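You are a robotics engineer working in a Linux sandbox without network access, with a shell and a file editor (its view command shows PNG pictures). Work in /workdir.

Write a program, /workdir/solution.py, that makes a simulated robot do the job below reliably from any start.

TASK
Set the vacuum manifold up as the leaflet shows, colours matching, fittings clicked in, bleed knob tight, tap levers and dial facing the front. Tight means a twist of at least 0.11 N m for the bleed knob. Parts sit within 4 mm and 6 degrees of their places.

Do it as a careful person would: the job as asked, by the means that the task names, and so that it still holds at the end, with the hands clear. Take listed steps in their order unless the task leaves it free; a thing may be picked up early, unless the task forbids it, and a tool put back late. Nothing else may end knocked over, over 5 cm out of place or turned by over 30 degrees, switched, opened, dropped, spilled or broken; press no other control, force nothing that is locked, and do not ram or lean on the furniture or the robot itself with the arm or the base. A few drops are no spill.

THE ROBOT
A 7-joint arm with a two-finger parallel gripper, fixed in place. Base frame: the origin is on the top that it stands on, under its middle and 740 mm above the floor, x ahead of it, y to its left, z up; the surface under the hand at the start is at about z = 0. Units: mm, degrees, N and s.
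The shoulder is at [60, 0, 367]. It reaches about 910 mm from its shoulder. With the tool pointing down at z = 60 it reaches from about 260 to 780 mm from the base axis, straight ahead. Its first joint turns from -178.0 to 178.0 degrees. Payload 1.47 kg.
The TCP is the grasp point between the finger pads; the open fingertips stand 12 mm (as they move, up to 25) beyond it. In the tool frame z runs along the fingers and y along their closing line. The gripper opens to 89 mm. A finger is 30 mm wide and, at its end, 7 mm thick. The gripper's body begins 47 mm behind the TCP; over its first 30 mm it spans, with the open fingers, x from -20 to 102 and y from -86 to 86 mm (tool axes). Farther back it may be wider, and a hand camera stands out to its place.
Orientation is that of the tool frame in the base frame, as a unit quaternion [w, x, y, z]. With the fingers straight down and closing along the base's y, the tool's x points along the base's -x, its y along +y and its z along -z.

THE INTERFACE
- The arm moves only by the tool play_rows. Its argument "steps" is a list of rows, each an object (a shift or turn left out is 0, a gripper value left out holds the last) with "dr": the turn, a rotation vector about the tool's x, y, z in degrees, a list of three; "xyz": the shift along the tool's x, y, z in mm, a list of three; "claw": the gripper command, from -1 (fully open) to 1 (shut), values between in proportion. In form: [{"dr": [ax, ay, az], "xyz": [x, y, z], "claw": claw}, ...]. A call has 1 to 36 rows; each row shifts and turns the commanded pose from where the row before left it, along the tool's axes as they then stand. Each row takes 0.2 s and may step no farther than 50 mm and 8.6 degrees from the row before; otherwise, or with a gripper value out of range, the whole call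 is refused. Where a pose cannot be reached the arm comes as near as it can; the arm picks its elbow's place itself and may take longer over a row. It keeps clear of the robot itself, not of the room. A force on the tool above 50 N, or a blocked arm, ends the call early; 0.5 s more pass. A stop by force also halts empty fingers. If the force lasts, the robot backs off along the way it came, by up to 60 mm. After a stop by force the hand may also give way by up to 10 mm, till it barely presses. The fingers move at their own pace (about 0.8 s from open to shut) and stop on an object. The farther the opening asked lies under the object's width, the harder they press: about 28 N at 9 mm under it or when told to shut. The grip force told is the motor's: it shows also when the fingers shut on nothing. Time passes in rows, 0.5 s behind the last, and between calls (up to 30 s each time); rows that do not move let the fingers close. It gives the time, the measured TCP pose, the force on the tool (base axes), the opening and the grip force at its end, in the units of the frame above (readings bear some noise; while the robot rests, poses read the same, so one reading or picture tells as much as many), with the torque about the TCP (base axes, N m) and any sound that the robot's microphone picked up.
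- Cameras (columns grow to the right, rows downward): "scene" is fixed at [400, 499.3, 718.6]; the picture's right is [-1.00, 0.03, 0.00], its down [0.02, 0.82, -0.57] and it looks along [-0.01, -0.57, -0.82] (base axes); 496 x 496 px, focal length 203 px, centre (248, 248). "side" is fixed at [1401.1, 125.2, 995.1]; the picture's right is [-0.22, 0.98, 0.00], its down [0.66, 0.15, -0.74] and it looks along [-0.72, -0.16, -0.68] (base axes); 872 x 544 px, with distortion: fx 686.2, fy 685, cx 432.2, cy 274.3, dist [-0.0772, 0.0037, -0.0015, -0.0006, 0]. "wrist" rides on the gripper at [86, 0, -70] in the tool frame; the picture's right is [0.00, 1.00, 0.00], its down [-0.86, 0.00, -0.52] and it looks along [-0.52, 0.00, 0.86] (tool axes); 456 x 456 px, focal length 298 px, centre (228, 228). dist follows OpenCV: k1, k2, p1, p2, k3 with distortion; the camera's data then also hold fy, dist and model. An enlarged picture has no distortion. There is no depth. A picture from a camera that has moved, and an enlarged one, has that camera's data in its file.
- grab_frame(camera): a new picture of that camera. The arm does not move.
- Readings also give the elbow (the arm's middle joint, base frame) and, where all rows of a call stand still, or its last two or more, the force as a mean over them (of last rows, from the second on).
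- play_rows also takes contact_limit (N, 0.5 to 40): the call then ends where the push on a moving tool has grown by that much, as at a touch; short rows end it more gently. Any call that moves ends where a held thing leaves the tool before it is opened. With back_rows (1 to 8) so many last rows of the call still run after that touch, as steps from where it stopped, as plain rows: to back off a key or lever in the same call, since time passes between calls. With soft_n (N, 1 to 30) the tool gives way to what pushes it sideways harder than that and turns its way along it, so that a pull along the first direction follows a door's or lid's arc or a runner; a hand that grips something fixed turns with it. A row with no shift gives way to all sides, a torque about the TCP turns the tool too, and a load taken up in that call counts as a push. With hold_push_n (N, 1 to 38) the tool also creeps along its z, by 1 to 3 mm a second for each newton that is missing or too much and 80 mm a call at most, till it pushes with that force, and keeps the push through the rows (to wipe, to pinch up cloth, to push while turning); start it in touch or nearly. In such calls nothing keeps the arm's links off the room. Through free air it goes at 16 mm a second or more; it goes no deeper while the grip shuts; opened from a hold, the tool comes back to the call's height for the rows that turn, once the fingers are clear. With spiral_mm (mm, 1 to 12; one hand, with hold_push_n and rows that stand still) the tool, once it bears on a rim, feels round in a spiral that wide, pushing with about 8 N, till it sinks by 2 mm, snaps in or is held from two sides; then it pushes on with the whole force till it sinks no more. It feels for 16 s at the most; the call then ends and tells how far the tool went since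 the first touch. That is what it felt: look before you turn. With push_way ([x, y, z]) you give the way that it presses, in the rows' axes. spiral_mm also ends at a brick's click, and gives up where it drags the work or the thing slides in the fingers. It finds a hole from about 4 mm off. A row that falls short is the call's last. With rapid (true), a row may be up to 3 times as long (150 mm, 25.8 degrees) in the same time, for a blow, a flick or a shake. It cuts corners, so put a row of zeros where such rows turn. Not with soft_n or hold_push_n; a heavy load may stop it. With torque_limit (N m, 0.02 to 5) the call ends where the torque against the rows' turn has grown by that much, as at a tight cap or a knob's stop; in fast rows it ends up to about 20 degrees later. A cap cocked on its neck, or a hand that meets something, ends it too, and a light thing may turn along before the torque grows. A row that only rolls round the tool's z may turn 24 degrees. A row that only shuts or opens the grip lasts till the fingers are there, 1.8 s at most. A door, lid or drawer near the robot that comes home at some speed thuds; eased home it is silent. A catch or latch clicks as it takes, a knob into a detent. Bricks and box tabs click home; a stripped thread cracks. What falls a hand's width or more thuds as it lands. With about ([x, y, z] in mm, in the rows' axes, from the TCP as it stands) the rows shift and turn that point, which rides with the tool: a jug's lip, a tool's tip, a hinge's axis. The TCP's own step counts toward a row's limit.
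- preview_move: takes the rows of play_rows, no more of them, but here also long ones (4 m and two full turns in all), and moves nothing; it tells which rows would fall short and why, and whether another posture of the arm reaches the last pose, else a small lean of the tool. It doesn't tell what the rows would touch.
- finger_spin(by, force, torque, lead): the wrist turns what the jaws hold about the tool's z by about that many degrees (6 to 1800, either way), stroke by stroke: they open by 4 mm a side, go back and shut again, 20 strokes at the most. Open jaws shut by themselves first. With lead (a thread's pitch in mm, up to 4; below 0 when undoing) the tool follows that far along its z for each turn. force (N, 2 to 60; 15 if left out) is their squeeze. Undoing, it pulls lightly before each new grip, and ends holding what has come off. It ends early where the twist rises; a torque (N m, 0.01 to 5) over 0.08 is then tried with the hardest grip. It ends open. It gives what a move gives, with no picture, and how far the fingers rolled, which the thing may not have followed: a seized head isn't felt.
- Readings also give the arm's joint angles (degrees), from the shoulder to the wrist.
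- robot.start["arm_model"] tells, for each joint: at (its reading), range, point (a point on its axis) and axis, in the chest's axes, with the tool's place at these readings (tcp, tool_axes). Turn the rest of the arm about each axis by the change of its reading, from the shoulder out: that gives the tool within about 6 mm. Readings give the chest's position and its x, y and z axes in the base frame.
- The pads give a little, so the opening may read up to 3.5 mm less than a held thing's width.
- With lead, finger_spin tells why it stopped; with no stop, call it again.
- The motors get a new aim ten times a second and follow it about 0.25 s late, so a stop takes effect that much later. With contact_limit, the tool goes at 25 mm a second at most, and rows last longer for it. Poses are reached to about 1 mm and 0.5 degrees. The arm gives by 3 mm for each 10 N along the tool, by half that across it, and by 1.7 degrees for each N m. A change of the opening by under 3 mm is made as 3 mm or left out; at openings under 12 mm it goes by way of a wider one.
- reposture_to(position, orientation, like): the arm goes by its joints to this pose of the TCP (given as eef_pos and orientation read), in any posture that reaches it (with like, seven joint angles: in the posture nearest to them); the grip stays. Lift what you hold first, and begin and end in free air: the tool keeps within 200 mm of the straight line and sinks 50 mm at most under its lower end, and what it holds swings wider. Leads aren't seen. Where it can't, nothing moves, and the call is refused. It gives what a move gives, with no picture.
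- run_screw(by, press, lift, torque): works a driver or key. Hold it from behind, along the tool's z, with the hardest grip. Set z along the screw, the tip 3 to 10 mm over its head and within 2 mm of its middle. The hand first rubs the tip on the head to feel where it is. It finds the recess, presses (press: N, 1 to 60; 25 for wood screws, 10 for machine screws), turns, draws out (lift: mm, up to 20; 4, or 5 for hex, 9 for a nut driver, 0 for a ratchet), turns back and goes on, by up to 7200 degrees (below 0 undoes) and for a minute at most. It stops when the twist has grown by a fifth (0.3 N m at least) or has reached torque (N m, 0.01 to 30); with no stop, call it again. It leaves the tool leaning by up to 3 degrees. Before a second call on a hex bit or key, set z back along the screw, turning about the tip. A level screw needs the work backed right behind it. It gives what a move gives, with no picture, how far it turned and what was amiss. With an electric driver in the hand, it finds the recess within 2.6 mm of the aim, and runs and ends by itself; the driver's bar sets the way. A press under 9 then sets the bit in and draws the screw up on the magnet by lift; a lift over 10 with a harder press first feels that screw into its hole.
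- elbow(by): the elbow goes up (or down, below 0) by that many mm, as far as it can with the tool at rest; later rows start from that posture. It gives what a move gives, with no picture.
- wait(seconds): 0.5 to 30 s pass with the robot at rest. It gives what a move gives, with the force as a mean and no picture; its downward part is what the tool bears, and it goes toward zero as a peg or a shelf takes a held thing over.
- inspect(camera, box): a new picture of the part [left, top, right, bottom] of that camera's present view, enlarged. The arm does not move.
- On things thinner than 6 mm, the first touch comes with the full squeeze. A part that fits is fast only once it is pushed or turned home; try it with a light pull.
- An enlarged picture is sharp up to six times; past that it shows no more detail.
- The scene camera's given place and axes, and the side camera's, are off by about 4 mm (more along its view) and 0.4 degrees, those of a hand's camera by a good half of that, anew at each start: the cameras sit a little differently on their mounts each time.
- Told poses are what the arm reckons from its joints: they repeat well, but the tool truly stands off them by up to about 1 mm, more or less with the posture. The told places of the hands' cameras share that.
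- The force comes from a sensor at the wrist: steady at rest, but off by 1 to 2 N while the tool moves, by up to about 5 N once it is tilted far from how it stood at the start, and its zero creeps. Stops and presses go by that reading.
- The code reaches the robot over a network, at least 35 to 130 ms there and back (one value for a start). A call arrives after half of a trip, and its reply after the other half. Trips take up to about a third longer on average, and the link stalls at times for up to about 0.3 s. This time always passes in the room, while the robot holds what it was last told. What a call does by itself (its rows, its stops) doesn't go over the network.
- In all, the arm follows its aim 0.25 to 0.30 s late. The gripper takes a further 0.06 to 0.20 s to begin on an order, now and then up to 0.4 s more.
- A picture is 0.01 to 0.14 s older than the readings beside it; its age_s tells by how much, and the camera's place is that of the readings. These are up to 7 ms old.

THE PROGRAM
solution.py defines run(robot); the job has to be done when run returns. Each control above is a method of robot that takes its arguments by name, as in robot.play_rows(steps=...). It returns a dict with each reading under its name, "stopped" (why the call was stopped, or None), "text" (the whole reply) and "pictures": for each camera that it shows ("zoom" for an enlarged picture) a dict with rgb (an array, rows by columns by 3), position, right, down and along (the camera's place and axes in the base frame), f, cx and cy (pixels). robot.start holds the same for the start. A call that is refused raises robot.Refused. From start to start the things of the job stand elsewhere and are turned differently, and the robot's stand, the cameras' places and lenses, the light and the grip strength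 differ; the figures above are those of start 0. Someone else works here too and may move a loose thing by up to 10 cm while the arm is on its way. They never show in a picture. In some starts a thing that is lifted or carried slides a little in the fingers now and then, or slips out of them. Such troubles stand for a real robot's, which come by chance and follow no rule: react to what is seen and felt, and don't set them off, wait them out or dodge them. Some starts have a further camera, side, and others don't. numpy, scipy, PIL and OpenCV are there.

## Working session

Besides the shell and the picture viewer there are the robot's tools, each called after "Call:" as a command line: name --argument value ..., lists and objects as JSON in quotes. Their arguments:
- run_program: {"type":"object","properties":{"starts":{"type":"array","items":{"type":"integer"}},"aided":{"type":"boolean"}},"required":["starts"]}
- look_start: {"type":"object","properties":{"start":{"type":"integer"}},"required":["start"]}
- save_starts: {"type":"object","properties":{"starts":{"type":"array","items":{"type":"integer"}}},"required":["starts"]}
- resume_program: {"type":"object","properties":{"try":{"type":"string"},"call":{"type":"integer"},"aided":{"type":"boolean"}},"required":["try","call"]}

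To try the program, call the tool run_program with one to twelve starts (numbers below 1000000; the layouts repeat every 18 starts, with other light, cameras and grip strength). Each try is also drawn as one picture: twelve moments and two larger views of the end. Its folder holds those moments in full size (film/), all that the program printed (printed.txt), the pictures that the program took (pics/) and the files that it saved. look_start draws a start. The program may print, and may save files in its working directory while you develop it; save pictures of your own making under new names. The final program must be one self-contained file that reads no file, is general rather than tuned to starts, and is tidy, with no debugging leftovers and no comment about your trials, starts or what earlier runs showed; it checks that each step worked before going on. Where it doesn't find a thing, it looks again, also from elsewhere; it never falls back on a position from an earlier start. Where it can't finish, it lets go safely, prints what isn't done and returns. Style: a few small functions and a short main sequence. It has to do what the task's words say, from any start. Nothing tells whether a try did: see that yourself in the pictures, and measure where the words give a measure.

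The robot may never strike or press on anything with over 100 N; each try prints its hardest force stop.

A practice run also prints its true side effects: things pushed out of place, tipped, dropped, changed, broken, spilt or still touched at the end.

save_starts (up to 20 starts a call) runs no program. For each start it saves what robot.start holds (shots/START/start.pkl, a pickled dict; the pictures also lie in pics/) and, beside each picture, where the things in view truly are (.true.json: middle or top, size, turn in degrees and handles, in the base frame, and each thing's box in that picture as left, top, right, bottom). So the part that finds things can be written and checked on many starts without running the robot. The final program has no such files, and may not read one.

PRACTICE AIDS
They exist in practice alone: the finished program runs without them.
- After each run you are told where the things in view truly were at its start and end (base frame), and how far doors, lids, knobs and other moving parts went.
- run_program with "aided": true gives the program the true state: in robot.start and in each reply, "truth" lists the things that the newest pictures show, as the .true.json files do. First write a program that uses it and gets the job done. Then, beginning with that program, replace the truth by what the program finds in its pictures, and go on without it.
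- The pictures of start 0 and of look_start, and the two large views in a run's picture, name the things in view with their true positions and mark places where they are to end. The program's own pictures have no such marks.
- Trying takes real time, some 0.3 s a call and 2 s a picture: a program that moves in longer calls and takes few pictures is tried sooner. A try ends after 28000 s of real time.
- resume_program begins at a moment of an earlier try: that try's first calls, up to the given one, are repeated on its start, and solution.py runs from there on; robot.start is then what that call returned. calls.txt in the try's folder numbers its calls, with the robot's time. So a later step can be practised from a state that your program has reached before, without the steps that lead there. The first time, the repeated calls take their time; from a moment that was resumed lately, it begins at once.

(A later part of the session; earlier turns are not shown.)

```bash
cd /workdir; cat src/a_geometry.py src/b_models.py
```

```text
"""Sets the vacuum manifold up as its leaflet shows.

Everything is found with the wrist camera, by fitting simple models of the parts to the edges in its pictures.
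Lengths are in mm, angles in degrees, poses are 4 x 4 matrices in the base frame.
"""
import itertools
import re
from contextlib import suppress
from dataclasses import dataclass, replace
from functools import cache

import cv2
import numpy as np
from scipy.ndimage import gaussian_filter1d
from scipy.spatial import cKDTree
from scipy.spatial.transform import Rotation

X, Y, Z = np.eye(3)


class Setback(Exception):
    """A step did not work; looking again and retrying may cure it."""


# A picture in which nothing can be fitted counts as a setback too.
SETBACKS = Setback, ValueError, cv2.error


# ---------------------------------------------------------------- geometry

def unit(v):
    return np.asarray(v, float) / (np.linalg.norm(v, axis=-1, keepdims=True) + 1e-12)


def frame(axes=np.eye(3), origin=(0, 0, 0)):
    pose = np.eye(4)
    pose[:3, :3], pose[:3, 3] = axes, origin
    return pose


def shift(*xyz):
    return frame(origin=np.ravel(xyz))


def turn(axis, angle):
    return frame(Rotation.from_rotvec(unit(axis) * angle, degrees=True).as_matrix())


def twist(xyz_and_turn):
    return frame(Rotation.from_rotvec(xyz_and_turn[3:], degrees=True).as_matrix(), xyz_and_turn[:3])


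def untwist(pose):
    return np.r_[pose[:3, 3], Rotation.from_matrix(pose[:3, :3]).as_rotvec(degrees=True)]


def inv(pose):
    return frame(pose[:3, :3].T, -pose[:3, :3].T @ pose[:3, 3])


def apply(pose, points):
    return np.asarray(points, float) @ pose[:3, :3].T + pose[:3, 3]


def about(point, motion):
    return shift(point) @ motion @ shift(-np.asarray(point, float))


def raised(pose, by):
    return shift(0, 0, by) @ pose


def heading(v):
    return np.degrees(np.arctan2(v[1], v[0]))


def wrap(angle):
    return (angle + 180) % 360 - 180


def angle_between(a, b):
    return np.degrees(np.arccos(np.clip(unit(a) @ unit(b), -1, 1)))


def swing(a, b):
    """The least turn that takes direction a to direction b."""
    return turn(np.cross(a, b), angle_between(a, b))

# ---------------------------------------------------------------- the things

@dataclass
class Solid:
    """A convex piece of a thing between two like rings of points. Higher layers are drawn over lower ones.

    The paint "own" is the part's colour, "shiny" shows nothing but edges, "any" and "clear" just hide what is
    behind them, and "glass" shows only on a vial that has fallen over.
    """
    paint: str
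    rings: np.ndarray
    layer: int = 0

    def moved(self, pose):
        return Solid(self.paint, apply(pose, self.rings), self.layer)

    def surface(self, spacing):
        closed = np.concatenate([self.rings, self.rings[:, :1]], 1)
        steps = np.ceil(np.linalg.norm(np.diff(closed[0], axis=0), axis=1) / spacing).astype(int)
        at = np.concatenate([i + np.arange(n) / n for i, n in enumerate(steps)])
        low, high = (np.stack([np.interp(at, np.arange(len(ring)), column) for column in ring.T], 1) for ring in closed)
        sheets = [(low, high), (low, low.mean(0)), (high, high.mean(0))]
        return np.concatenate([np.linspace(a, b, int(np.linalg.norm(a - b, axis=1).min() / spacing) + 2).reshape(-1, 3)
                               for a, b in sheets])


def drum(paint, z0, z1, diameter, top_diameter=None, at=(0, 0), layer=0):
    angles = np.linspace(0, 2 * np.pi, 40, endpoint=False)
    return Solid(paint, np.array([np.c_[at[0] + d / 2 * np.cos(angles), at[1] + d / 2 * np.sin(angles), np.full(40, z)]
                                  for z, d in ((z0, diameter), (z1, top_diameter or diameter))]), layer)


def block(paint, xs, ys, zs, layer=0):
    corners = [(xs[0], ys[0]), (xs[1], ys[0]), (xs[1], ys[1]), (xs[0], ys[1])]
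    return Solid(paint, np.array([[(x, y, z) for x, y in corners] for z in zs], float), layer)


def facing_front(z):
    return shift(0, 0, z) @ turn(X, 90)


# Each thing has its origin under its foot, z up and its front toward -y.
COLOURS = ("red", "yellow", "green", "blue")
PORT_X = dict(zip(COLOURS, (-80, -36, 36, 80)))
BAR_X = {"nipple": -66, "gauge": 0, "knob": 66}
BAR_Y, BAR_TOP, TANK_FLOOR, TANK_RIM, RACK_TOP, PLATE_TOP = -65, 34, 17, 98, 18, 100
SHAPES = {
    "manifold": [block("blue", (-130, 130), (-86, 38), (0, 8)),
                 block("any", (-85, 85), (BAR_Y - 14, BAR_Y + 14), (8, BAR_TOP), 1),
                 block("white", (-85, 85), (BAR_Y - 14, BAR_Y + 14), (BAR_TOP, BAR_TOP), 2),
                 *[drum("hole", BAR_TOP, BAR_TOP, 8.4, at=(x, BAR_Y), layer=3) for x in BAR_X.values()],
                 *[block("any", (-120, 120), ys, (8, TANK_RIM), 4) for ys in ((-29, -24), (24, 29))],
                 *[block("any", xs, (-29, 29), (8, TANK_RIM), 4) for xs in ((-120, -115), (115, 120))]],
    "leaflet": [block("sheet", (-220, 220), (0, 310), (0, 0)).moved(turn(X, 60))],
    "plate": [block("any", (-130, 139), (-130, 215), (68, PLATE_TOP))],
    "stand": [drum("any", PLATE_TOP, 300, 130, at=(60, 0)), drum("any", PLATE_TOP, 1000, 70, at=(-100, 170))],
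    "keep-out": [block("any", (-137, 146), (-137, 222), (85, 107)), drum("any", 115, 300, 170, at=(60, 0))],
    "fingers": [block("black", (-14.05, 15.15), (side * 44.4, side * 52.15), (-10, 11)) for side in (1, -1)],
    "carrier": [block("any", (-111.5, 111.5), (-20.5, 20.5), (0, 8)),
                block("any", (-109, 109), (-18.5, 18.5), (8, 32)),
                block("white", (-109, 109), (-18.5, 18.5), (32, 32), 1),
                *[drum("hole", 32, 32, 19.2, at=(x, 0), layer=2) for x in PORT_X.values()],
                drum("any", 32, 76, 16, layer=3)],
    "lid": [block("any", (-120, 120), (-29, 29), (21.5, 33)),
            block("white", (-120, 120), (-29, 29), (33, 33), 1),
            *[drum(colour, 33, 33, 31.6, at=(x, 0), layer=2) for colour, x in PORT_X.items()],
            *[drum("any", 33, 43, 14, 12, at=(x, 0), layer=3) for x in PORT_X.values()]],
    "vial": [drum("glass", 0, 21.6, 18.2), drum("own", 21.6, 54.3, 18.3), drum("clear", 54.3, 60, 18.3)],
    "knob": [drum("yellow", 0, 7, 7.6), drum("yellow", 7, 14, 14), drum("dark", 14, 27.5, 26.7),
             drum("black", 27.5, 27.5, 4.2)],
    "nipple": [drum("yellow", 0.3, 12, 8.8), drum("yellow", 12.3, 27.7, 16), drum("yellow", 28, 46, 8.8)],
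    "gauge": [drum("yellow", 0.3, 11, 8), block("yellow", (-7.5, 7.5), (-7.5, 7.5), (11, 20)),
              *[drum(paint, z0, z1, d).moved(facing_front(40))
                for paint, z0, z1, d in (("mirror", -11, -11, 38), ("shiny", -10, 10, 40), ("white", 11, 11, 35.5))]],
    "tap": [drum("white", 0, 8, 4.5), drum("own", 8, 34.6, 12.5, 11.8),
            drum("black", 6.3, 11, 5.6).moved(facing_front(16)),
            block("black", (-7.2, 7.2), (-15.6, -11), (13.6, 18.7))],
    "cartridge": [drum("white", 0, 8, 4.5), drum("white", 8, 12, 11, 17.3), drum("white", 12, 26.2, 17.3),
                  drum("own", 26.2, 64.3, 17.4), drum("white", 64.3, 70, 17.3), drum("white", 70, 72, 22),
                  drum("shiny", 72, 72, 14.2)],
}
ROUND, LARGE = ("vial", "knob", "nipple", "cartridge"), ("carrier", "lid")


def cloud_of(solids, spacing):
    points = np.concatenate([solid.surface(spacing) for solid in solids if solid.paint != "hole"])
    return points[np.unique(np.round(points / (0.7 * spacing)), axis=0, return_index=True)[1]]


CLOUDS = {kind: cloud_of(solids, 5 if kind in ("leaflet", "plate", "stand", "keep-out") else 2.5)
          for kind, solids in SHAPES.items()}


def lying(height, spin=0, lean=90):
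    """A pose on the bench with the foot toward +x and the foot's middle at this height."""
    return shift(0, 0, height) @ turn(Y, -lean) @ turn(Z, spin)


def standing(*heights):
    return [shift(0, 0, z) for z in heights]


# How a thing is found: the paint of a telltale patch, the patch's middle, its area, and how the thing may rest.
SIGNS = {
    "manifold": ("white", (0, BAR_Y, BAR_TOP), (2500, 8000), standing(0)),
    "lid": ("red", (PORT_X["red"], 0, 33), (350, 900), standing(0)),
    "carrier": ("white", (0, 0, 30), (3500, 14000), standing(0)),
    "vial": ("own", (0, 0, 36), (50, 1100), standing(0) + [lying(9.3)]),
    "knob": ("spot", (0, 0, 21), (200, 1900), standing(0, RACK_TOP - 7) + [lying(3.1, lean=54), lying(13.4)]),
    "nipple": ("yellow", (0, 0, 22), (170, 750), [lying(8)]),
    "gauge": ("yellow", (0, 0, 12), (70, 450),
              [lying(11, -90), lying(11, 90), lying(3.7, 0, 66), lying(3.7, 180, 66)]),
    "tap": ("own", (0, 0, 23), (60, 520), standing(RACK_TOP - 8) + [lying(6.3, spin) for spin in (0, 90, 180)]),
    "cartridge": ("own", (0, 0, 45), (350, 1000), [lying(8.8), lying(20.2, lean=100)]),
}
# How else a part may come to rest when it falls, as its spin and lean: on its head, or a tap on its lever.
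FALLEN = {**dict.fromkeys(ROUND, [(0, 180)]), "tap": [(0, 180), (-90, 121), (-90, 46)]}


@dataclass(eq=False)
class Thing:
    kind: str
    colour: str = ""
    pose: np.ndarray = None
    done: bool = False
    square: bool = True
    handled: bool = False
    detours: int = 0

    def __str__(self):
        return f"{self.colour} {self.kind}".strip()

    def paint(self, name):
        return self.colour if name == "own" else name

    def at(self, pose):
        return replace(self, pose=pose)

    def upright(self):
        """Whether it stands on its foot or on its head."""
        return abs(self.pose[2, 2]) > 0.99

    def level(self):
        """The height of what it lies on: the bench or a rack."""
        return RACK_TOP if self.cloud()[:, 2].min() > RACK_TOP - 4 else 0

    def set_on(self, level):
        return self.at(raised(self.pose, level - self.cloud()[:, 2].min()))

    def rests(self):
        """The ways in which it may rest; a small part that has been in the hand may have fallen, also onto a rack."""
        usual = SIGNS[self.kind][3]
        if not self.handled or self.kind in LARGE:
            return usual
        rests = usual + [self.at(lying(0, spin, lean)).set_on(0).pose for spin, lean in FALLEN.get(self.kind, ())]
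        return rests + [raised(rest, RACK_TOP) for rest in rests if self.at(rest).cloud()[:, 2].min() < 4]

    def cloud(self):
        return apply(self.pose, CLOUDS[self.kind])

    def middle(self):
        return apply(self.pose, (CLOUDS[self.kind].min(0) + CLOUDS[self.kind].max(0)) / 2)


# ---------------------------------------------------------------- the hand's shape

CAMERA = frame(np.array([[0, 1, 0], [-.8553, 0, -.5181], [-.5181, 0, .8553]]).T, (86, 0, -70))
FULLY_OPEN = 88


def fingertip(opening):
    """How far the fingertips stand beyond the TCP."""
    return np.interp(opening, (0, 22, 45, 67, 89), (24, 24.3, 23, 19, 12))


@cache
def hand_boxes(opening):
    """The hand's +y half as boxes (x, y, z ranges) in the tool frame, the pad first."""
    y, tip = opening / 2, fingertip(opening)
    elbow = np.interp(opening, (0, 45, 89), (52, 72, 87))
    return np.array([[(-15, 15), (y, y + 7), (tip - 38, tip)],
                     [(-7, 7), (y + 7, y + 14), (tip - 40, tip - 8)],
                     [(-12, 12), (y + 2, y + 19), (tip - 52, tip - 39)],
                     [(-12, 12), (y + 2, y + 33), (tip - 70, tip - 49)],
                     [(-6, 6), (y + 20, elbow), (tip - 100, tip - 56)],
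                     [(-27, 31), (-52, 52), (-85, -47)],
                     [(-39, 39), (-52, 52), (-170, -85)],
                     [(-56, 80), (-17, 17), (-132, -80)],
                     [(76, 110), (-15, 15), (-100, -64)],
                     [(-55, 55), (-58, 58), (-300, -150)]], float)
```

```bash
cd /workdir; cat src/c_vision.py
```

```text
# ---------------------------------------------------------------- pictures

MATCH = 50
BY_FINGER, BY_PLATE = 1, 2


def ramp(value, low, high):
    return np.clip((value - low) / (high - low), 0, 1)


def chroma(rgb):
    return np.log((rgb[..., [0, 2]] + 6) / (rgb[..., [1]] + 6))


def bench_tint(rgb):
    """The chroma of the pale green bench, against which all other colours are judged."""
    pixels = rgb.reshape(-1, 3).astype(np.float32)
    tints = chroma(pixels[pixels[:, 1] > 90])
    greenness = -tints.sum(1)
    likely = tints[(greenness > 0.14) & (greenness < 0.45) & (np.abs(tints).max(1) < 0.35)]
    return np.median(likely, axis=0) if len(likely) > 0.05 * len(pixels) else None


def levelled(rgb, tint):
    """The picture with its brightness scaled so that the bench is at 170."""
    rgb = rgb.astype(np.float32)
    bench = rgb[..., 1][(np.abs(chroma(rgb) - tint).max(-1) < 0.05) & (rgb[..., 1] > 60)]
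    return rgb * (np.clip(170 / np.median(bench), 0.7, 1.6) if bench.size > 0.01 * rgb.size else 1)


def surround(light, scale):
    """The brightness with every dark spot filled in that is under 50 mm long, given the pixels per mm."""
    small = cv2.resize(light, None, fx=0.5 / scale, fy=0.5 / scale, interpolation=cv2.INTER_AREA)
    filled = []
    for angle in range(0, 180, 10):
        end = np.round(12 * turn(Z, angle)[:2, 0]).astype(int)
        line = cv2.line(np.zeros((25, 25), np.uint8), (12 - end).tolist(), (12 + end).tolist(), 1)
        filled.append(cv2.erode(cv2.dilate(small, line | line[::-1, ::-1]), line | line[::-1, ::-1]))
    return cv2.resize(cv2.erode(np.min(filled, axis=0), np.ones((3, 3))), light.shape[::-1])


def paint_maps(rgb, tint, scale):
    """For each paint, how well each pixel matches it, in whole numbers from 0 to MATCH."""
    smooth = cv2.GaussianBlur(rgb, (0, 0), 0.7)
    a, b = np.moveaxis(chroma(smooth) - np.float32(tint), -1, 0)
    light = smooth.max(-1) / 170
    lit = ramp(light, 0.15, 0.25)
    maps = {"red": ramp(a, 0.35, 0.6) * ramp(b, -0.55, -0.35) * lit,
            "yellow": ramp(-b, 0.12, 0.35) * ramp(a, 0.02, 0.14) * ramp(a + 0.6 * b, 0.45, 0.25) * lit,
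            "green": ramp(-a, 0.12, 0.28) * ramp(b, 0.1, 0) * lit,
            "blue": ramp(b, 0.17, 0.3) * lit}
    plain = 1 - np.maximum.reduce(list(maps.values()))
    grey = plain * ramp(a, 0.05, 0.11)
    maps.update(metal=grey * ramp(light, 0.3, 0.45), white=grey * ramp(light, 0.6, 0.9),
                black=plain * ramp(light, 0.66, 0.48), hole=ramp(light, 1.25, 0.5),
                spot=plain * ramp(light / (surround(light, scale) + 0.01), 0.95, 0.8) * ramp(a, 0.02, 0.07),
                dark=np.maximum(grey, plain * ramp(light, 0.4, 0.3)) * np.clip(-5 * np.log(light + 0.1), 0, 5),
                clear=plain, bench=plain * ramp(a, 0.11, 0.05) * ramp(light, 0.2, 0.3))
    maps.update(sheet=1 - maps["bench"], mirror=np.maximum(maps["metal"], 0.35), glass=plain * ramp(a, 0.01, 0.06))
    return {paint: np.uint8(MATCH * match + 0.5) for paint, match in maps.items()}


def lookup(image, pixels):
    pixels = np.float32(pixels)
    return cv2.remap(image, pixels[..., 0], pixels[..., 1], cv2.INTER_LINEAR, borderMode=cv2.BORDER_REPLICATE)


def disc(width):
    return cv2.getStructuringElement(cv2.MORPH_ELLIPSE, (int(width) | 1,) * 2)


def fill(image, outline, value):
    cv2.fillConvexPoly(image, np.int32(np.round(np.clip(outline, -5000, 5000) * 16)), value, shift=4)


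class View:
    """A picture of the wrist camera, with the place it was taken from."""

    def __init__(self, rgb, f, centre, tool, lens, opening, tint):
        self.rgb, self.f, self.centre = rgb, f, np.asarray(centre) - 0.5
        self.tool, self.opening, self.size = tool, opening, rgb.shape[:2]
        self.set_lens(lens)
        self.colour_blind = False
        self.paints = paint_maps(rgb, tint, max(0.5, f / self.eye[2]))
        self.hidden = np.zeros(self.size, np.uint8)
        self.hide(CLOUDS["plate"], BY_PLATE)
        for (xs, ys, zs), side in itertools.product(hand_boxes(opening)[:4], (1, -1)):
            finger = block("any", xs + (-1, 1), side * (ys + (0, 1)), zs + (0, 1))
            self.hide(apply(tool, finger.rings.reshape(-1, 3)), BY_FINGER)

    def hide(self, points, by):
        pixels = self.project(points[(points - self.eye) @ self.pose[:3, 2] > 20])
        if len(pixels) > 2:
            fill(self.hidden, cv2.convexHull(np.float32(pixels)), by)

    def match(self, paint, pixels):
        return np.float32(lookup(self.paints[paint], pixels)) / MATCH

    def set_lens(self, lens):
        self.pose = self.tool @ lens
        self.eye = self.pose[:3, 3]

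    def project(self, points):
        local = (points - self.eye) @ self.pose[:3, :3]
        return self.centre + self.f * local[..., :2] / np.maximum(local[..., 2:], 5)

    def rays(self, pixels):
        flat = (np.asarray(pixels, float) - self.centre) / self.f
        return flat @ self.pose[:3, :2].T + self.pose[:3, 2]

    def at_height(self, pixels, z):
        rays = self.rays(pixels)
        return self.eye + rays * (z - self.eye[2]) / np.minimum(rays[..., 2:], -0.05)

    def scale(self, point):
        """Pixels per mm at a point."""
        return self.f / max((point - self.eye) @ self.pose[:3, 2], 5)

    def shows(self, points, margin=2):
        pixels = self.project(points)
        inside = ((pixels > margin) & (pixels < np.array(self.size[::-1]) - margin - 1)).all(-1)
        u, v = np.where(inside[:, None], pixels, 0).round().astype(int).T
        between_fingers = np.abs((points - self.tool[:3, 3]) @ self.tool[:3, 1]) < self.opening / 2 + 2
        return inside & np.choose(self.hidden[v, u], (True, between_fingers, points[:, 2] > PLATE_TOP))


def draw(thing, view):
    """The thing's solids as seen: (paint, outline in the picture, the same in space), the farthest first."""
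    drawn = []
    for solid in SHAPES[thing.kind]:
        if solid.paint != "glass" or thing.pose[2, 2] < 0.5:
            points = apply(thing.pose, solid.rings.reshape(-1, 3))
            pixels = view.project(points)
            hull = cv2.convexHull(np.float32(pixels), returnPoints=False)[:, 0]
            order = (solid.layer, -np.linalg.norm(points.mean(0) - view.eye))
            drawn.append((order, thing.paint(solid.paint), pixels[hull], points[hull]))
    return [item[1:] for item in sorted(drawn, key=lambda item: item[0])]


def silhouettes(things, view):
    mask = np.zeros(view.size, np.uint8)
    for thing in things:
        for _, outline, _ in draw(thing, view):
            fill(mask, outline, 1)
    return mask


def likeness(thing, view):
    """How well the picture bears out the thing at its pose, from 0 to 1, and what share of the thing it shows."""
    drawn = draw(thing, view)
    shown = view.shows(np.concatenate([points for _, _, points in drawn])).mean()
    if shown < 0.3:
        return 0, 0
    rim = max(2, int(2.5 * view.scale(thing.pose[:3, 3])))
    pixels = np.concatenate([outline for _, outline, _ in drawn])
    low = np.maximum(pixels.min(0).astype(int) - rim - 1, 0)
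    high = np.minimum(pixels.max(0).astype(int) + rim + 2, view.size[::-1])
    crop = np.s_[low[1]:high[1], low[0]:high[0]]
    paints = ["", *dict.fromkeys(paint for paint, _, _ in drawn)]
    labels = np.zeros((high - low)[::-1], np.uint8)
    for paint, outline, _ in drawn:
        fill(labels, outline - low, paints.index(paint))
    clear = (view.hidden[crop] == 0) | (np.linalg.norm(thing.middle() - view.tool[:3, 3]) < 45)
    scores, weights = [], []
    for index, paint in enumerate(paints):
        area = (labels == index) & clear
        if paint in ("", "any", "clear", "shiny", "hole") or area.sum() < 12:
            continue
        match = view.paints[paint][crop] / MATCH
        score = np.minimum(match[area], 1).mean()
        if paint == thing.paint(SIGNS.get(thing.kind, [""])[0]):
            around = (cv2.dilate(np.uint8(area), np.ones((2 * rim + 1,) * 2)) > 0) & ~area & clear
            around &= ~np.isin(paints, ("any", "clear"))[labels]
            score -= 0.7 * match[around].sum() / max(around.sum(), 1)
        scores.append(max(score, 0.05))
        weights.append(area.sum() ** 0.25)
    return (np.exp(np.average(np.log(scores), weights=weights)), shown) if scores else (0, 0)


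def ranked(scored):
    return sorted(scored, key=lambda item: -item[0])


def likeness_in(thing, views):
    """The likeness in paints and edges over several pictures, where those that agree count the most."""
    scores, shares = np.reshape([likeness(thing, view) for view in views], (-1, 2)).T.astype(float)
    for index in np.flatnonzero(scores):
        scores[index] = np.sqrt(scores[index] * edge_support(thing, views[index]))
    return np.sqrt(scores ** 2 @ shares / max(shares.sum(), 0.8))


def outline_samples(thing, view):
    """Points on the thing's visible paint borders: in space, in the picture, outward normals, paints within."""
    drawn = draw(thing, view)
    labels = np.zeros(view.size, np.float32)
    for index, (_, outline, _) in enumerate(drawn):
        fill(labels, outline, index + 1)
    paints = np.array([""] + [paint for paint, _, _ in drawn])
    for index, (paint, outline, points) in enumerate(drawn):
        sides = np.roll(outline, -1, 0) - outline
        lengths = np.linalg.norm(sides, axis=1)
        ends = np.r_[0, np.cumsum(lengths)]
        if paint == "any" or ends[-1] < 10:
            continue
        at = np.arange(1, ends[-1], max(2.5, ends[-1] / 110))
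        side = np.searchsorted(ends, at) - 1
        share = ((at - ends[side]) / lengths[side])[:, None]
        spots = points[side] * (1 - share) + np.roll(points, -1, 0)[side] * share
        pixels = view.project(spots)
        normals = unit(sides[side][:, ::-1] * (1, -1))
        normals *= np.sign(((pixels - outline.mean(0)) * normals).sum(1))[:, None]
        within, beyond = (labels[tuple(np.clip(pixels + k * normals, 0, np.array(view.size[::-1]) - 1)
                                       .round().astype(int).T[::-1])].astype(int) for k in (-2, 2))
        keep = (within == index + 1) & (paints[beyond] != paint) & (beyond <= index) & view.shows(spots, 4)
        keep &= (paint != "clear") | (beyond > 0)
        if keep.any():
            yield spots[keep], pixels[keep], normals[keep], paint


def find_edges(thing, view, reach):
    """Points of the thing, and for each the plane through the camera in which its edge is seen, with a weight."""
    if not view.shows(thing.cloud()[::20]).any():
        return np.zeros((0, 7))
    scale = view.scale(thing.middle())
    steps = np.arange(-int(reach * scale) - 7, int(reach * scale) + 7.1, 0.5)
    found = [np.zeros((0, 7))]
    for spots, pixels, normals, paint in outline_samples(thing, view):
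        line = pixels[:, None] + steps[:, None] * normals[:, None]
        drop = (np.full(line.shape[:2], 0.3) if paint == "shiny" else
                -gaussian_filter1d(view.match(paint, line), 4, axis=1, order=1) * 10)
        colours = lookup(view.rgb, line)
        if view.colour_blind:
            drop, colours = np.maximum(drop, 0.35), 26 * np.sqrt(colours)
        slope = np.linalg.norm(gaussian_filter1d(colours, 1.6, axis=1, order=1), axis=2)
        nearness = np.exp(-0.5 * (steps / (reach * scale + 1.5)) ** 2)
        peaks = (slope >= np.roll(slope, 1, 1)) & (slope >= np.roll(slope, -1, 1))
        merit = peaks * np.maximum(drop, 0) * np.sqrt(slope) * nearness
        rows, best = np.arange(len(line)), merit[:, 1:-1].argmax(1) + 1
        before, top, after = (slope[rows, best + k] for k in (-1, 0, 1))
        offset = steps[best] + 0.25 * np.clip((after - before) / (2 * top - before - after + 1e-6), -1, 1)
        edge = pixels + offset[:, None] * normals
        planes = unit(np.cross(view.rays(edge), view.rays(edge + normals[:, ::-1] * (1, -1))))
        weight = ramp(drop[rows, best], 0.1, 0.5) * ramp(top, 1, 4) * (np.abs(offset) < reach * scale + 2.5)
        found.append(np.c_[spots, planes, weight])
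    return np.concatenate(found)


def edge_support(thing, view, tolerance=0.7):
    """The share of the thing's outlines that has an edge of the picture on it."""
    edges = find_edges(thing, view, 0.8)
    gaps = ((edges[:, :3] - view.eye) * edges[:, 3:6]).sum(1) / (tolerance + 0.7 / view.scale(thing.middle()))
    return np.minimum(2 * edges[:, 6], 1) @ np.exp(-0.5 * gaps ** 2) / (len(edges) + 1)


ON_BENCH = (10, 10, 0.05, 0.02, 0.02, 15)


def fit(thing, views, leeway=ON_BENCH, axes=np.eye(3), reaches=(5, 3, 1.5, 0.8), lens=None, lens_leeway=(1,) * 6):
    """The thing, moved till its edges match the pictures; leeway is how far it may be off along and about axes.

    With a lens (the camera's pose on the hand), that is fitted too, turning about the fingertips, and changed in place.
    """
    pivot, start = frame(axes, thing.middle()), thing.pose
    first_lens, tips = None if lens is None else lens.copy(), apply(inv(CAMERA), (0, 0, 5))
    leeway = np.r_[leeway, lens_leeway]
    change = np.zeros(12)
    for reach in reaches:
        rows = []
        for view in views:
            edges = find_edges(thing, view, reach)
            spots, planes, weight = edges[:, :3], edges[:, 3:6], edges[:, 6]
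            noise = 0.05 + 0.4 / view.scale(thing.middle())
            slopes = [np.c_[planes @ at[:3, :3], np.radians(np.cross(spots - at[:3, 3], planes) @ at[:3, :3])]
                      for at in (pivot, view.pose @ shift(tips))]
            rows.append(np.c_[slopes[0], -slopes[1] * (lens is not None), ((spots - view.eye) * planes).sum(1),
                              np.full(len(edges), noise), weight * min(1, 60 / (weight.sum() + 1))])
        rows = np.concatenate(rows)
        slopes, (gaps, noise, weight) = rows[:, :12], rows[:, 12:].T
        step = np.zeros(12)
        for spread in (reach, reach / 2, reach / 4, reach / 8):
            trust = weight / noise ** 2 / (1 + ((gaps + slopes @ step) / (noise + spread / 2)) ** 2) ** 2
            step = -np.linalg.solve((slopes.T * trust) @ slopes + np.diag(leeway ** -2.0),
                                    (slopes.T * trust) @ gaps + change / leeway ** 2)
        change += step
        thing = thing.at(pivot @ twist(change[:6]) @ inv(pivot) @ start)
        if lens is not None:
            lens[:] = first_lens @ about(tips, twist(change[6:]))
            for view in views:
                view.set_lens(lens)
    return thing


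def fit_lengthwise(thing, views, leeway=ON_BENCH):
    """Fits a long thing from several places along its length, since its long edges match at all of them."""
    options = []
    for x in range(-48, 49, 12):
        found = fit(thing.at(thing.pose @ shift(x, 0, 0)), views, leeway, reaches=(8, 5, 3, 1.5, 0.8))
        options.append((likeness_in(found, views) * (1 if x else 1.15), found))
    return ranked(options)[0][1]


def fit_in_hand(thing, view):
    """The held thing as the picture shows it: where it was taken, unless it has clearly slid or turned on the pads."""
    view.colour_blind = True
    pads, options = view.tool @ shift(0, 0, 13), []
    firm = fit(thing, [view], (0.1, 0.05, 0.1, 0.05, 0.05, 0.05), pads[:3, :3], (1.5, 0.8))
    slips = [(0, shift(aside * view.pose[:3, 1]) @ pads @ turn(Y, angle) @ inv(pads) @ thing.pose)
             for angle in range(-18, 19, 6) for aside in (-4, 0, 4)]
    rolls = [(0.03, thing.pose @ about((0, 0, 40), turn(Y, angle))) for angle in range(-15, 16, 3)]
    for cost, pose in slips + rolls * (thing.kind == "gauge"):
        slid = fit(thing.at(pose), [view], (1, 0.05, 1, 0.3, 2, 0.5), pads[:3, :3], (3, 1.5, 0.8))
        change = untwist(inv(pads) @ slid.pose @ inv(thing.pose) @ pads) / (5, 5, 5, 10, 10, 10)
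        options.append((edge_support(slid, view, 0.25) - 0.02 * change @ change - cost, slid))
    merit, slid = ranked(options)[0]
    return slid if merit > 1.1 * edge_support(firm, view, 0.25) + 0.02 else thing


def patches(thing, view, known):
    """Middle and long direction, in the picture, of each patch that could be the thing's telltale one."""
    paint, _, (least, most), _ = SIGNS[thing.kind]
    mask = np.uint8((view.paints[thing.paint(paint)] > MATCH / 2) & (known == 0) & (view.hidden == 0))
    scale = view.f / view.eye[2]
    if paint == "spot":
        mask = np.uint8(cv2.blur(np.float32(mask), (int(22 * scale) + 1,) * 2) > 0.3)
    elif paint == "white":
        mask = cv2.morphologyEx(cv2.medianBlur(mask, 5), cv2.MORPH_OPEN, disc(4 * scale))
    elif thing.kind == "tap":
        mask = cv2.morphologyEx(mask, cv2.MORPH_CLOSE, disc(10 * scale))
    for contour in cv2.findContours(mask, cv2.RETR_EXTERNAL, cv2.CHAIN_APPROX_NONE)[0]:
        if len(contour) > 11:
            flat = np.float32(view.at_height(contour[:, 0], 20)[:, :2])
            moments = cv2.moments(cv2.convexHull(flat))
            if least < moments["m00"] < most:
                middle = np.array([moments["m10"] / moments["m00"], moments["m01"] / moments["m00"], 20])
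                yield view.project(middle), heading((moments["mu20"] - moments["mu02"], 2 * moments["mu11"])) / 2


def guesses(thing, view, known):
    """Poses in which the thing would account for a patch in the picture."""
    sign = SIGNS[thing.kind][1]
    for pixel, direction in patches(thing, view, known):
        for rest in thing.rests():
            upright = thing.at(rest).upright()
            if thing.kind in (*ROUND, "carrier") and upright:
                count = 1
            elif thing.kind in ("lid", "gauge", "knob") or (thing.kind == "tap" and upright):
                count = 60 if thing.kind == "lid" else 18
            else:
                count = 2
            spot = view.at_height(pixel, apply(rest, sign)[2])
            turned = [turn(Z, direction + k * 360 / count) @ rest for k in range(count)]
            slides = range(-48, 49, 12) if thing.kind == "carrier" else [0]
            yield [shift(spot - apply(pose, sign)) @ pose @ shift(x, 0, 0) for pose in turned for x in slides]


def resting_fit(thing, views, reaches=(5, 3, 1.5, 0.8)):
    """Fits a thing that rests somewhere; one that lies on its side may also have rolled, or be propped up."""
    if thing.upright():
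        return fit(thing, views, reaches=reaches)
    axes = turn(Z, heading(thing.pose[:3, 2]))[:3, :3]
    roll = 15 if thing.kind == "tap" else 0.02
    if len(views) > 1:
        propped = fit(thing, views, (10, 10, 3, roll, 6, 15), axes, reaches)
        if abs(propped.pose[2, 2] - thing.pose[2, 2]) > 0.07:
            thing = propped.set_on(thing.level() - 0.5)
    rolled = fit(thing, views, (10, 10, 0.05, roll, 0.05, 15), axes, reaches).pose
    return thing.at(raised(rolled, (thing.pose - rolled)[2, 3]))


def right_way_round(thing, views):
    """The thing's pose, turned about if it is the gauge seen back to front: only its dial has a dark hub."""
    sight, view = max(((unit(apply(inv(thing.pose), view.eye) - (0, 0, 40))[1], view) for view in views),
                      key=lambda option: abs(option[0]))
    if thing.kind != "gauge" or abs(sight) < 0.25:
        return thing.pose
    face = np.stack(np.meshgrid(np.linspace(-10, 10, 41), np.copysign(11, sight), np.linspace(30, 50, 41)), -1)[0]
    light = lookup(view.rgb, view.project(apply(thing.pose, face))).mean(-1) + 5
    hub = (light / cv2.morphologyEx(light, cv2.MORPH_CLOSE, disc(11)))[10:-10, 10:-10].min() < 0.6
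    return thing.pose @ turn(Z, 180 * (hub == (sight > 0)))


def alike(thing, other):
    change = untwist(inv(thing.pose) @ other.pose)
    return np.abs(change / (4, 4, 4, 15, 15, 360 if thing.kind in ROUND else 15)).max() < 1


def sightings(thing, views, others, allowed=lambda thing: True):
    """The likeliest poses of the thing in the pictures, apart from the other things, as (likeness, thing)."""
    found = []
    for view in views:
        for poses in guesses(thing, view, silhouettes(others, view)):
            options = [thing.at(pose) for pose in poses]
            if allowed(options[0]):
                judges = views if len(views) < 3 else [view]
                for _, option in ranked((sum(likeness(o, v)[0] for v in judges), o) for o in options)[:2]:
                    option = resting_fit(option, judges, (5, 2.5))
                    found.append((likeness_in(option, judges), option))
    distinct = []
    for score, option in ranked(found):
        if score > 0.3 and not any(alike(option, other) for other in distinct):
            distinct.append(option)
    fitted = [resting_fit(option, views) for option in distinct[:10] + [thing] * (thing.pose is not None)]
    return ranked((likeness_in(option, views), option) for option in fitted)
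```

```bash
cd /workdir; cat src/d_arm.py src/e_room.py
```

```text
# ---------------------------------------------------------------- the arm

class Arm:
    """The robot's controls in terms of poses, its latest readings, and its kinematics."""

    def __init__(self, robot):
        self.robot = robot
        model = robot.start["arm_model"]
        chest = frame(np.transpose(robot.start["chest axes"]), robot.start["chest position"])
        self.limits, self.rest = np.array(model["range"]), np.array(model["at"])
        self.points, self.axes = apply(chest, model["point"]), unit(model["axis"]) @ chest[:3, :3].T
        self.rest_tool = chest @ frame(np.transpose(model["tool_axes"]), model["tcp"])
        self.shoulder = self.points[1]
        self.heard, self.bias, self.pushed = set(), np.zeros(3), 0
        self.read(robot.start)

    def read(self, reply):
        axes = Rotation.from_quat(np.roll(reply["orientation"], -1)).as_matrix()
        self.pose = frame(axes, reply["eef_pos"] + self.bias)
        self.joints, self.width = np.array(reply["joint angles"]), reply["grip_width"]
        self.force, self.stopped, self.text = np.array(reply["contact_force"]), reply["stopped"], reply["text"]
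        self.heard.update(re.findall(r"\w+", " ".join(re.findall(r"heard: (.*)", self.text))))

    def align(self, tool):
        """Brings the readings into line with the tool's place as the camera's data give it."""
        self.bias += (tool - self.pose)[:3, 3]
        self.pose = frame(self.pose[:3, :3], tool[:3, 3])

    def clicked(self):
        return bool(self.heard & {"snap", "click"})

    def call(self, control, **arguments):
        try:
            self.read(getattr(self.robot, control)(**arguments))
        except self.robot.Refused as refusal:
            raise Setback(f"{control} was refused: {refusal}") from None

    def reckon(self, joints):
        """The tool's pose, and a point on each joint's axis and its direction, at these joint angles."""
        turns = Rotation.from_rotvec(self.axes * (joints - self.rest)[:, None], degrees=True).as_matrix()
        motion, points, axes = np.eye(4), [], []
        for point, axis, turned in zip(self.points, self.axes, turns):
            points.append(apply(motion, point))
            axes.append(motion[:3, :3] @ axis)
            motion = motion @ frame(turned, point - turned @ point)
        return motion @ self.rest_tool, np.array(points), np.array(axes)

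    def posture(self, pose, near=None):
        """Joint angles, elbow up, that reach the pose with some travel to spare; None if there are none."""
        out = apply(pose, (0, 0, -245)) - self.shoulder
        if np.linalg.norm(out) > 730:
            return None
        if near is None:
            level = swing(pose[:3, 2], -Z) @ pose
            near = (heading(out), 20, 0, 90, 0, 70, wrap(heading(out) - heading(level[:3, 0])))
        joints = np.array(near, float)
        for count in range(40):
            tool, points, axes = self.reckon(joints)
            miss = np.r_[pose[:3, 3] - tool[:3, 3], 4 * untwist(pose @ inv(tool))[3:]]
            slopes = np.c_[np.radians(np.cross(axes, tool[:3, 3] - points)), 4 * axes].T
            pull = -joints * (0, 0, 0.5, 0, 0.1, 0, 0) * max(0, 1 - count / 20)
            step = pull + slopes.T @ np.linalg.solve(slopes @ slopes.T + 1e-3 * np.eye(6), miss - slopes @ pull)
            joints += step / max(1, np.abs(step).max() / 20)
            if np.abs(step).max() < 0.3 and np.abs(miss).max() < 0.5:
                spare = (10, 10, 10, 2, 10, 10, 10)
                within = (joints > self.limits[:, 0] + spare) & (joints < self.limits[:, 1] - spare)
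                return joints if within.all() and joints[3] > 20 else None
        return None

    def rows(self, goal, pace):
        change = untwist(inv(self.pose) @ goal)
        count = int(max(np.linalg.norm(change[:3]) / pace, np.linalg.norm(change[3:]) / 8)) + 1
        return [{"xyz": (change[:3] @ twist(change * i / count)[:3, :3] / count).tolist(),
                 "dr": (change[3:] / count).tolist()} for i in range(count)]

    def play(self, rows, **options):
        """Plays any number of rows. Tells whether they ran without a stop."""
        for first in range(0, len(rows), 36):
            self.call("play_rows", steps=rows[first:first + 36], **options)
            if self.stopped:
                return False
        return True

    def slide(self, goal, pace=30, **options):
        """Goes straight to a pose, by so many mm a row. Tells whether it got there."""
        return self.play(self.rows(goal, pace), **options) and np.linalg.norm((self.pose - goal)[:3, 3]) < 12

    def move(self, goal, pace=30, **options):
        if not self.slide(goal, pace, **options):
            raise Setback(f"the hand was held up ({self.stopped or 'out of reach'})")

    def sweep(self, joints):
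        """Goes evenly in all joints to a posture; where the robot finds no way of its own, by straight steps."""
        for between in np.linspace(self.joints, joints, int(np.abs(joints - self.joints).max() / 50) + 2)[1:]:
            pose = self.reckon(between)[0]
            try:
                self.call("reposture_to", position=pose[:3, 3].tolist(), like=between.tolist(),
                          orientation=np.roll(Rotation.from_matrix(pose[:3, :3]).as_quat(), 1).tolist())
            except Setback:
                for step in np.linspace(self.joints, between, 6)[1:]:
                    self.move(self.reckon(step)[0])
            if self.stopped:
                raise Setback(f"the arm was held up ({self.stopped})")

    def open_to(self, width):
        self.call("play_rows", steps=[{"claw": float(np.clip((44.6 - width) / 45, -1, 1))}])

    def nudge(self, *steps):
        """Shifts the tool by these steps along the base's axes."""
        return self.play([{"xyz": (step @ self.pose[:3, :3]).tolist()} for step in steps])

    def downward(self):
        """The way to aim for a push straight down: under load the arm gives outward."""
        return -Z - 0.5 * unit((self.pose[:3, 3] - self.shoulder) * (1, 1, 0))

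    def press(self, force, depth=12, aside=(0, 0, 0)):
        """Presses down till a click, a force or a depth, and eases off again. Returns how far the tool sank.

        Each step steers the tool back to its line, or to so much beside that.
        """
        start, rest, sent, gone = self.pose, self.force, np.zeros(3), np.zeros(3)
        for _ in range(24):
            load = self.force - rest
            self.pushed = load[2]
            if self.clicked() or load[2] > force or -gone[2] > depth:
                break
            step = 2.2 * self.downward() + np.clip(aside - gone + 0.6 * load, -2, 2) * (1, 1, 0)
            if not self.nudge(step):
                return -gone[2]
            sent, gone = sent + step, (self.pose - start)[:3, 3]
            note_press(self, rest, sent, gone)
        self.nudge(*[(gone - sent) / 4] * 4)
        note_press(self, rest, None, (self.pose - start)[:3, 3])
        return -gone[2]

    def rub(self):
        """Circles twice under a growing light push, so that a part slips off an edge. Returns how far the tool sank."""
        start = self.pose
        path = np.array([k / 6 * self.downward() + 1.7 * (0 < k < 18) * turn(Z, 45 * k)[:3, 0] for k in range(19)])
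        if self.nudge(*np.diff(path, axis=0)):
            note_press(self, 0, path[-1], (self.pose - start)[:3, 3])
            self.nudge(*[((self.pose - start)[:3, 3] - path[-1]) / 2] * 2)
        return (start - self.pose)[2, 3]

# ---------------------------------------------------------------- keeping clear

CORNERS = np.array(list(itertools.product((0, 1), repeat=3)))


def hand_floor(pose, opening):
    """The height of the hand's lowest point."""
    corners = hand_boxes(opening)[:, np.arange(3), CORNERS].reshape(-1, 3)
    return pose[2, 3] + (corners[:, [0, 2]] @ pose[2, [0, 2]] - np.abs(corners[:, 1] * pose[2, 1])).min()


def hand_gap(pose, opening, points, most=6):
    """The least distance between the hand and the points, up to most; below 0 where they are inside it."""
    local = np.float32(pose[:3, :3].T) @ (points.T - np.float32(pose[:3, 3:]))
    local[1] = np.abs(local[1])
    for boxes in np.split(hand_boxes(opening), (2, 5, 7, 9)):
        low, high = np.float32(boxes[:, :, :1].min(0) - most), np.float32(boxes[:, :, 1:].max(0) + most)
        near = local[:, ((local > low) & (local < high)).all(0)]
        if near.size:
            beyond = np.maximum(boxes[:, :, :1] - near, near - boxes[:, :, 1:])
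            most = min(most, (np.linalg.norm(np.maximum(beyond, 0), axis=1) + np.minimum(beyond.max(1), 0)).min())
        if most < 0:
            break
    return most


def overlap(thing, other):
    """Whether one of two things has its middle within the other's bounds."""
    for a, b in ((thing, other), (other, thing)):
        middle = apply(inv(b.pose), a.middle())
        if ((middle > CLOUDS[b.kind].min(0) - 2) & (middle < CLOUDS[b.kind].max(0) + 2)).all():
            return True
    return False


class Clutter:
    """A map of whatever else stands on the bench: low where it is grey like the racks, else up to a vial's height."""

    LEVELS = {RACK_TOP: (4, 11, RACK_TOP), 35: (28, 35), 55: (45, 60)}

    def __init__(self, origin):
        grid = np.stack(np.meshgrid(np.arange(-440, 560, 2), np.arange(-380, 280, 2), 0), -1)
        self.cells = apply(origin, grid[:, :, 0])
        self.taken = {level: np.zeros(self.cells.shape[:2], bool) for level in self.LEVELS}

    def update(self, views, known):
        masks = [cv2.dilate(silhouettes(known, view), disc(6 * view.f / view.eye[2])) for view in views]
        for level, taken in self.taken.items():
            seen, strange, free = np.zeros((3, *taken.shape), bool)
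            for view, mask in zip(views, masks):
                pixels = view.project(self.cells + level * Z)
                shown = view.shows(self.cells.reshape(-1, 3) + level * Z).reshape(taken.shape)
                lower = ("bench", "metal", "black") if level > RACK_TOP else ("bench",)
                clear = sum(view.match(paint, pixels) for paint in lower) > 0.5
                seen |= shown
                free |= shown & clear
                strange |= shown & (lookup(mask, pixels) == 0)
            taken[seen] = cv2.morphologyEx(np.uint8(strange & ~free), cv2.MORPH_OPEN, np.ones((3, 3)))[seen]

    def points(self):
        return [self.cells[taken] + z * Z for level, taken in self.taken.items() for z in self.LEVELS[level]]


class Room:
    """The obstacles around the hand, as points."""

    def __init__(self, arm, things, clutter=(), tried=()):
        self.arm, self.tried = arm, tried
        self.points = np.concatenate([thing.cloud() for thing in things] + list(clutter))
        self.barred = np.r_[self.points, CLOUDS["keep-out"]]
        self.tree = cKDTree(self.points)
        self.nearby, self.costs = {}, {}

    def around(self, pose):
        cell = tuple(np.round(apply(pose, (0, 0, -120)) / 40))
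        if cell not in self.nearby:
            near = np.linalg.norm(self.barred - 40 * np.array(cell), axis=1) < 240
            self.nearby[cell] = np.asfortranarray(self.barred[near], np.float32)
        return self.nearby[cell]

    def gap(self, pose, opening, most=6):
        return hand_gap(pose, opening, self.around(pose), most)

    def distance(self, points, most):
        return min(self.tree.query(points, distance_upper_bound=most)[0].min(), most)

    def arm_fits(self, joints):
        _, points, _ = self.arm.reckon(joints)
        links = np.r_[np.linspace(points[1], points[3], 5)[2:], np.linspace(points[3], points[4], 7), points[6:]]
        return self.distance(links, 80) >= 80 and links[:, 2].min() > 80

    def posture(self, pose, near=None):
        joints = self.arm.posture(pose, near)
        return joints if joints is not None and self.arm_fits(joints) else None

    def passes(self, joints, opening, load):
        """Whether the arm, with the load's points in its hand, is well clear of everything on the bench."""
        pose = self.arm.reckon(joints)[0]
        carried = apply(pose, load)
        return (min(hand_floor(pose, opening), carried[:, 2].min()) > 84 and self.gap(pose, opening, 12) >= 12
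                and self.distance(carried, 12) >= 12 and self.arm_fits(joints))

    def way_out(self, opening, load):
        """The nearest pose, level with the hand, from which its load can be lifted past the robot's plate."""
        plate = SHAPES["keep-out"][0].rings[0, :, :2]
        for distance, angle in itertools.product(range(0, 130, 10), range(0, 360, 30)):
            way = [shift(k * turn(Z, angle)[:3, 0]) @ self.arm.pose for k in range(0, distance + 1, 5)]
            footprint = apply(way[-1], load)[:, :2]
            if not ((footprint > plate.min(0)) & (footprint < plate.max(0))).all(1).any():
                poses = way[1:] + [raised(way[-1], height) for height in range(10, 100, 10)]
                if not distance or all(self.gap(pose, opening) > 0.5 and self.distance(apply(pose, load), 3) >= 3
                                       and self.posture(pose, self.arm.joints) is not None for pose in poses):
                    return way[-1]
        raise Setback("there is no way out from under the robot's plate")

    def route(self, goal, opening, load, near):
        """The lowest way up, across and down to a pose: the pose to rise to, and the posture to go down from."""
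        last = self.arm.posture(goal, near)
        for height in (100, 130, 160, 200, 250, 300, 360, 420) if last is not None else ():
            up, over = (raised(pose, max(0, height - pose[2, 3])) for pose in (self.arm.pose, goal))
            first, last_over = self.arm.posture(up, self.arm.joints), self.arm.posture(over, last)
            if last_over is not None and (first is not None or height <= self.arm.pose[2, 3]):
                first = self.arm.joints if first is None or height <= self.arm.pose[2, 3] else first
                way = np.linspace(first, last_over, int(np.abs(last_over - first).max() / 3) + 2)
                if all(self.passes(joints, opening, load) for joints in way):
                    return up, last_over
        raise Setback("there is no clear way to go")
```

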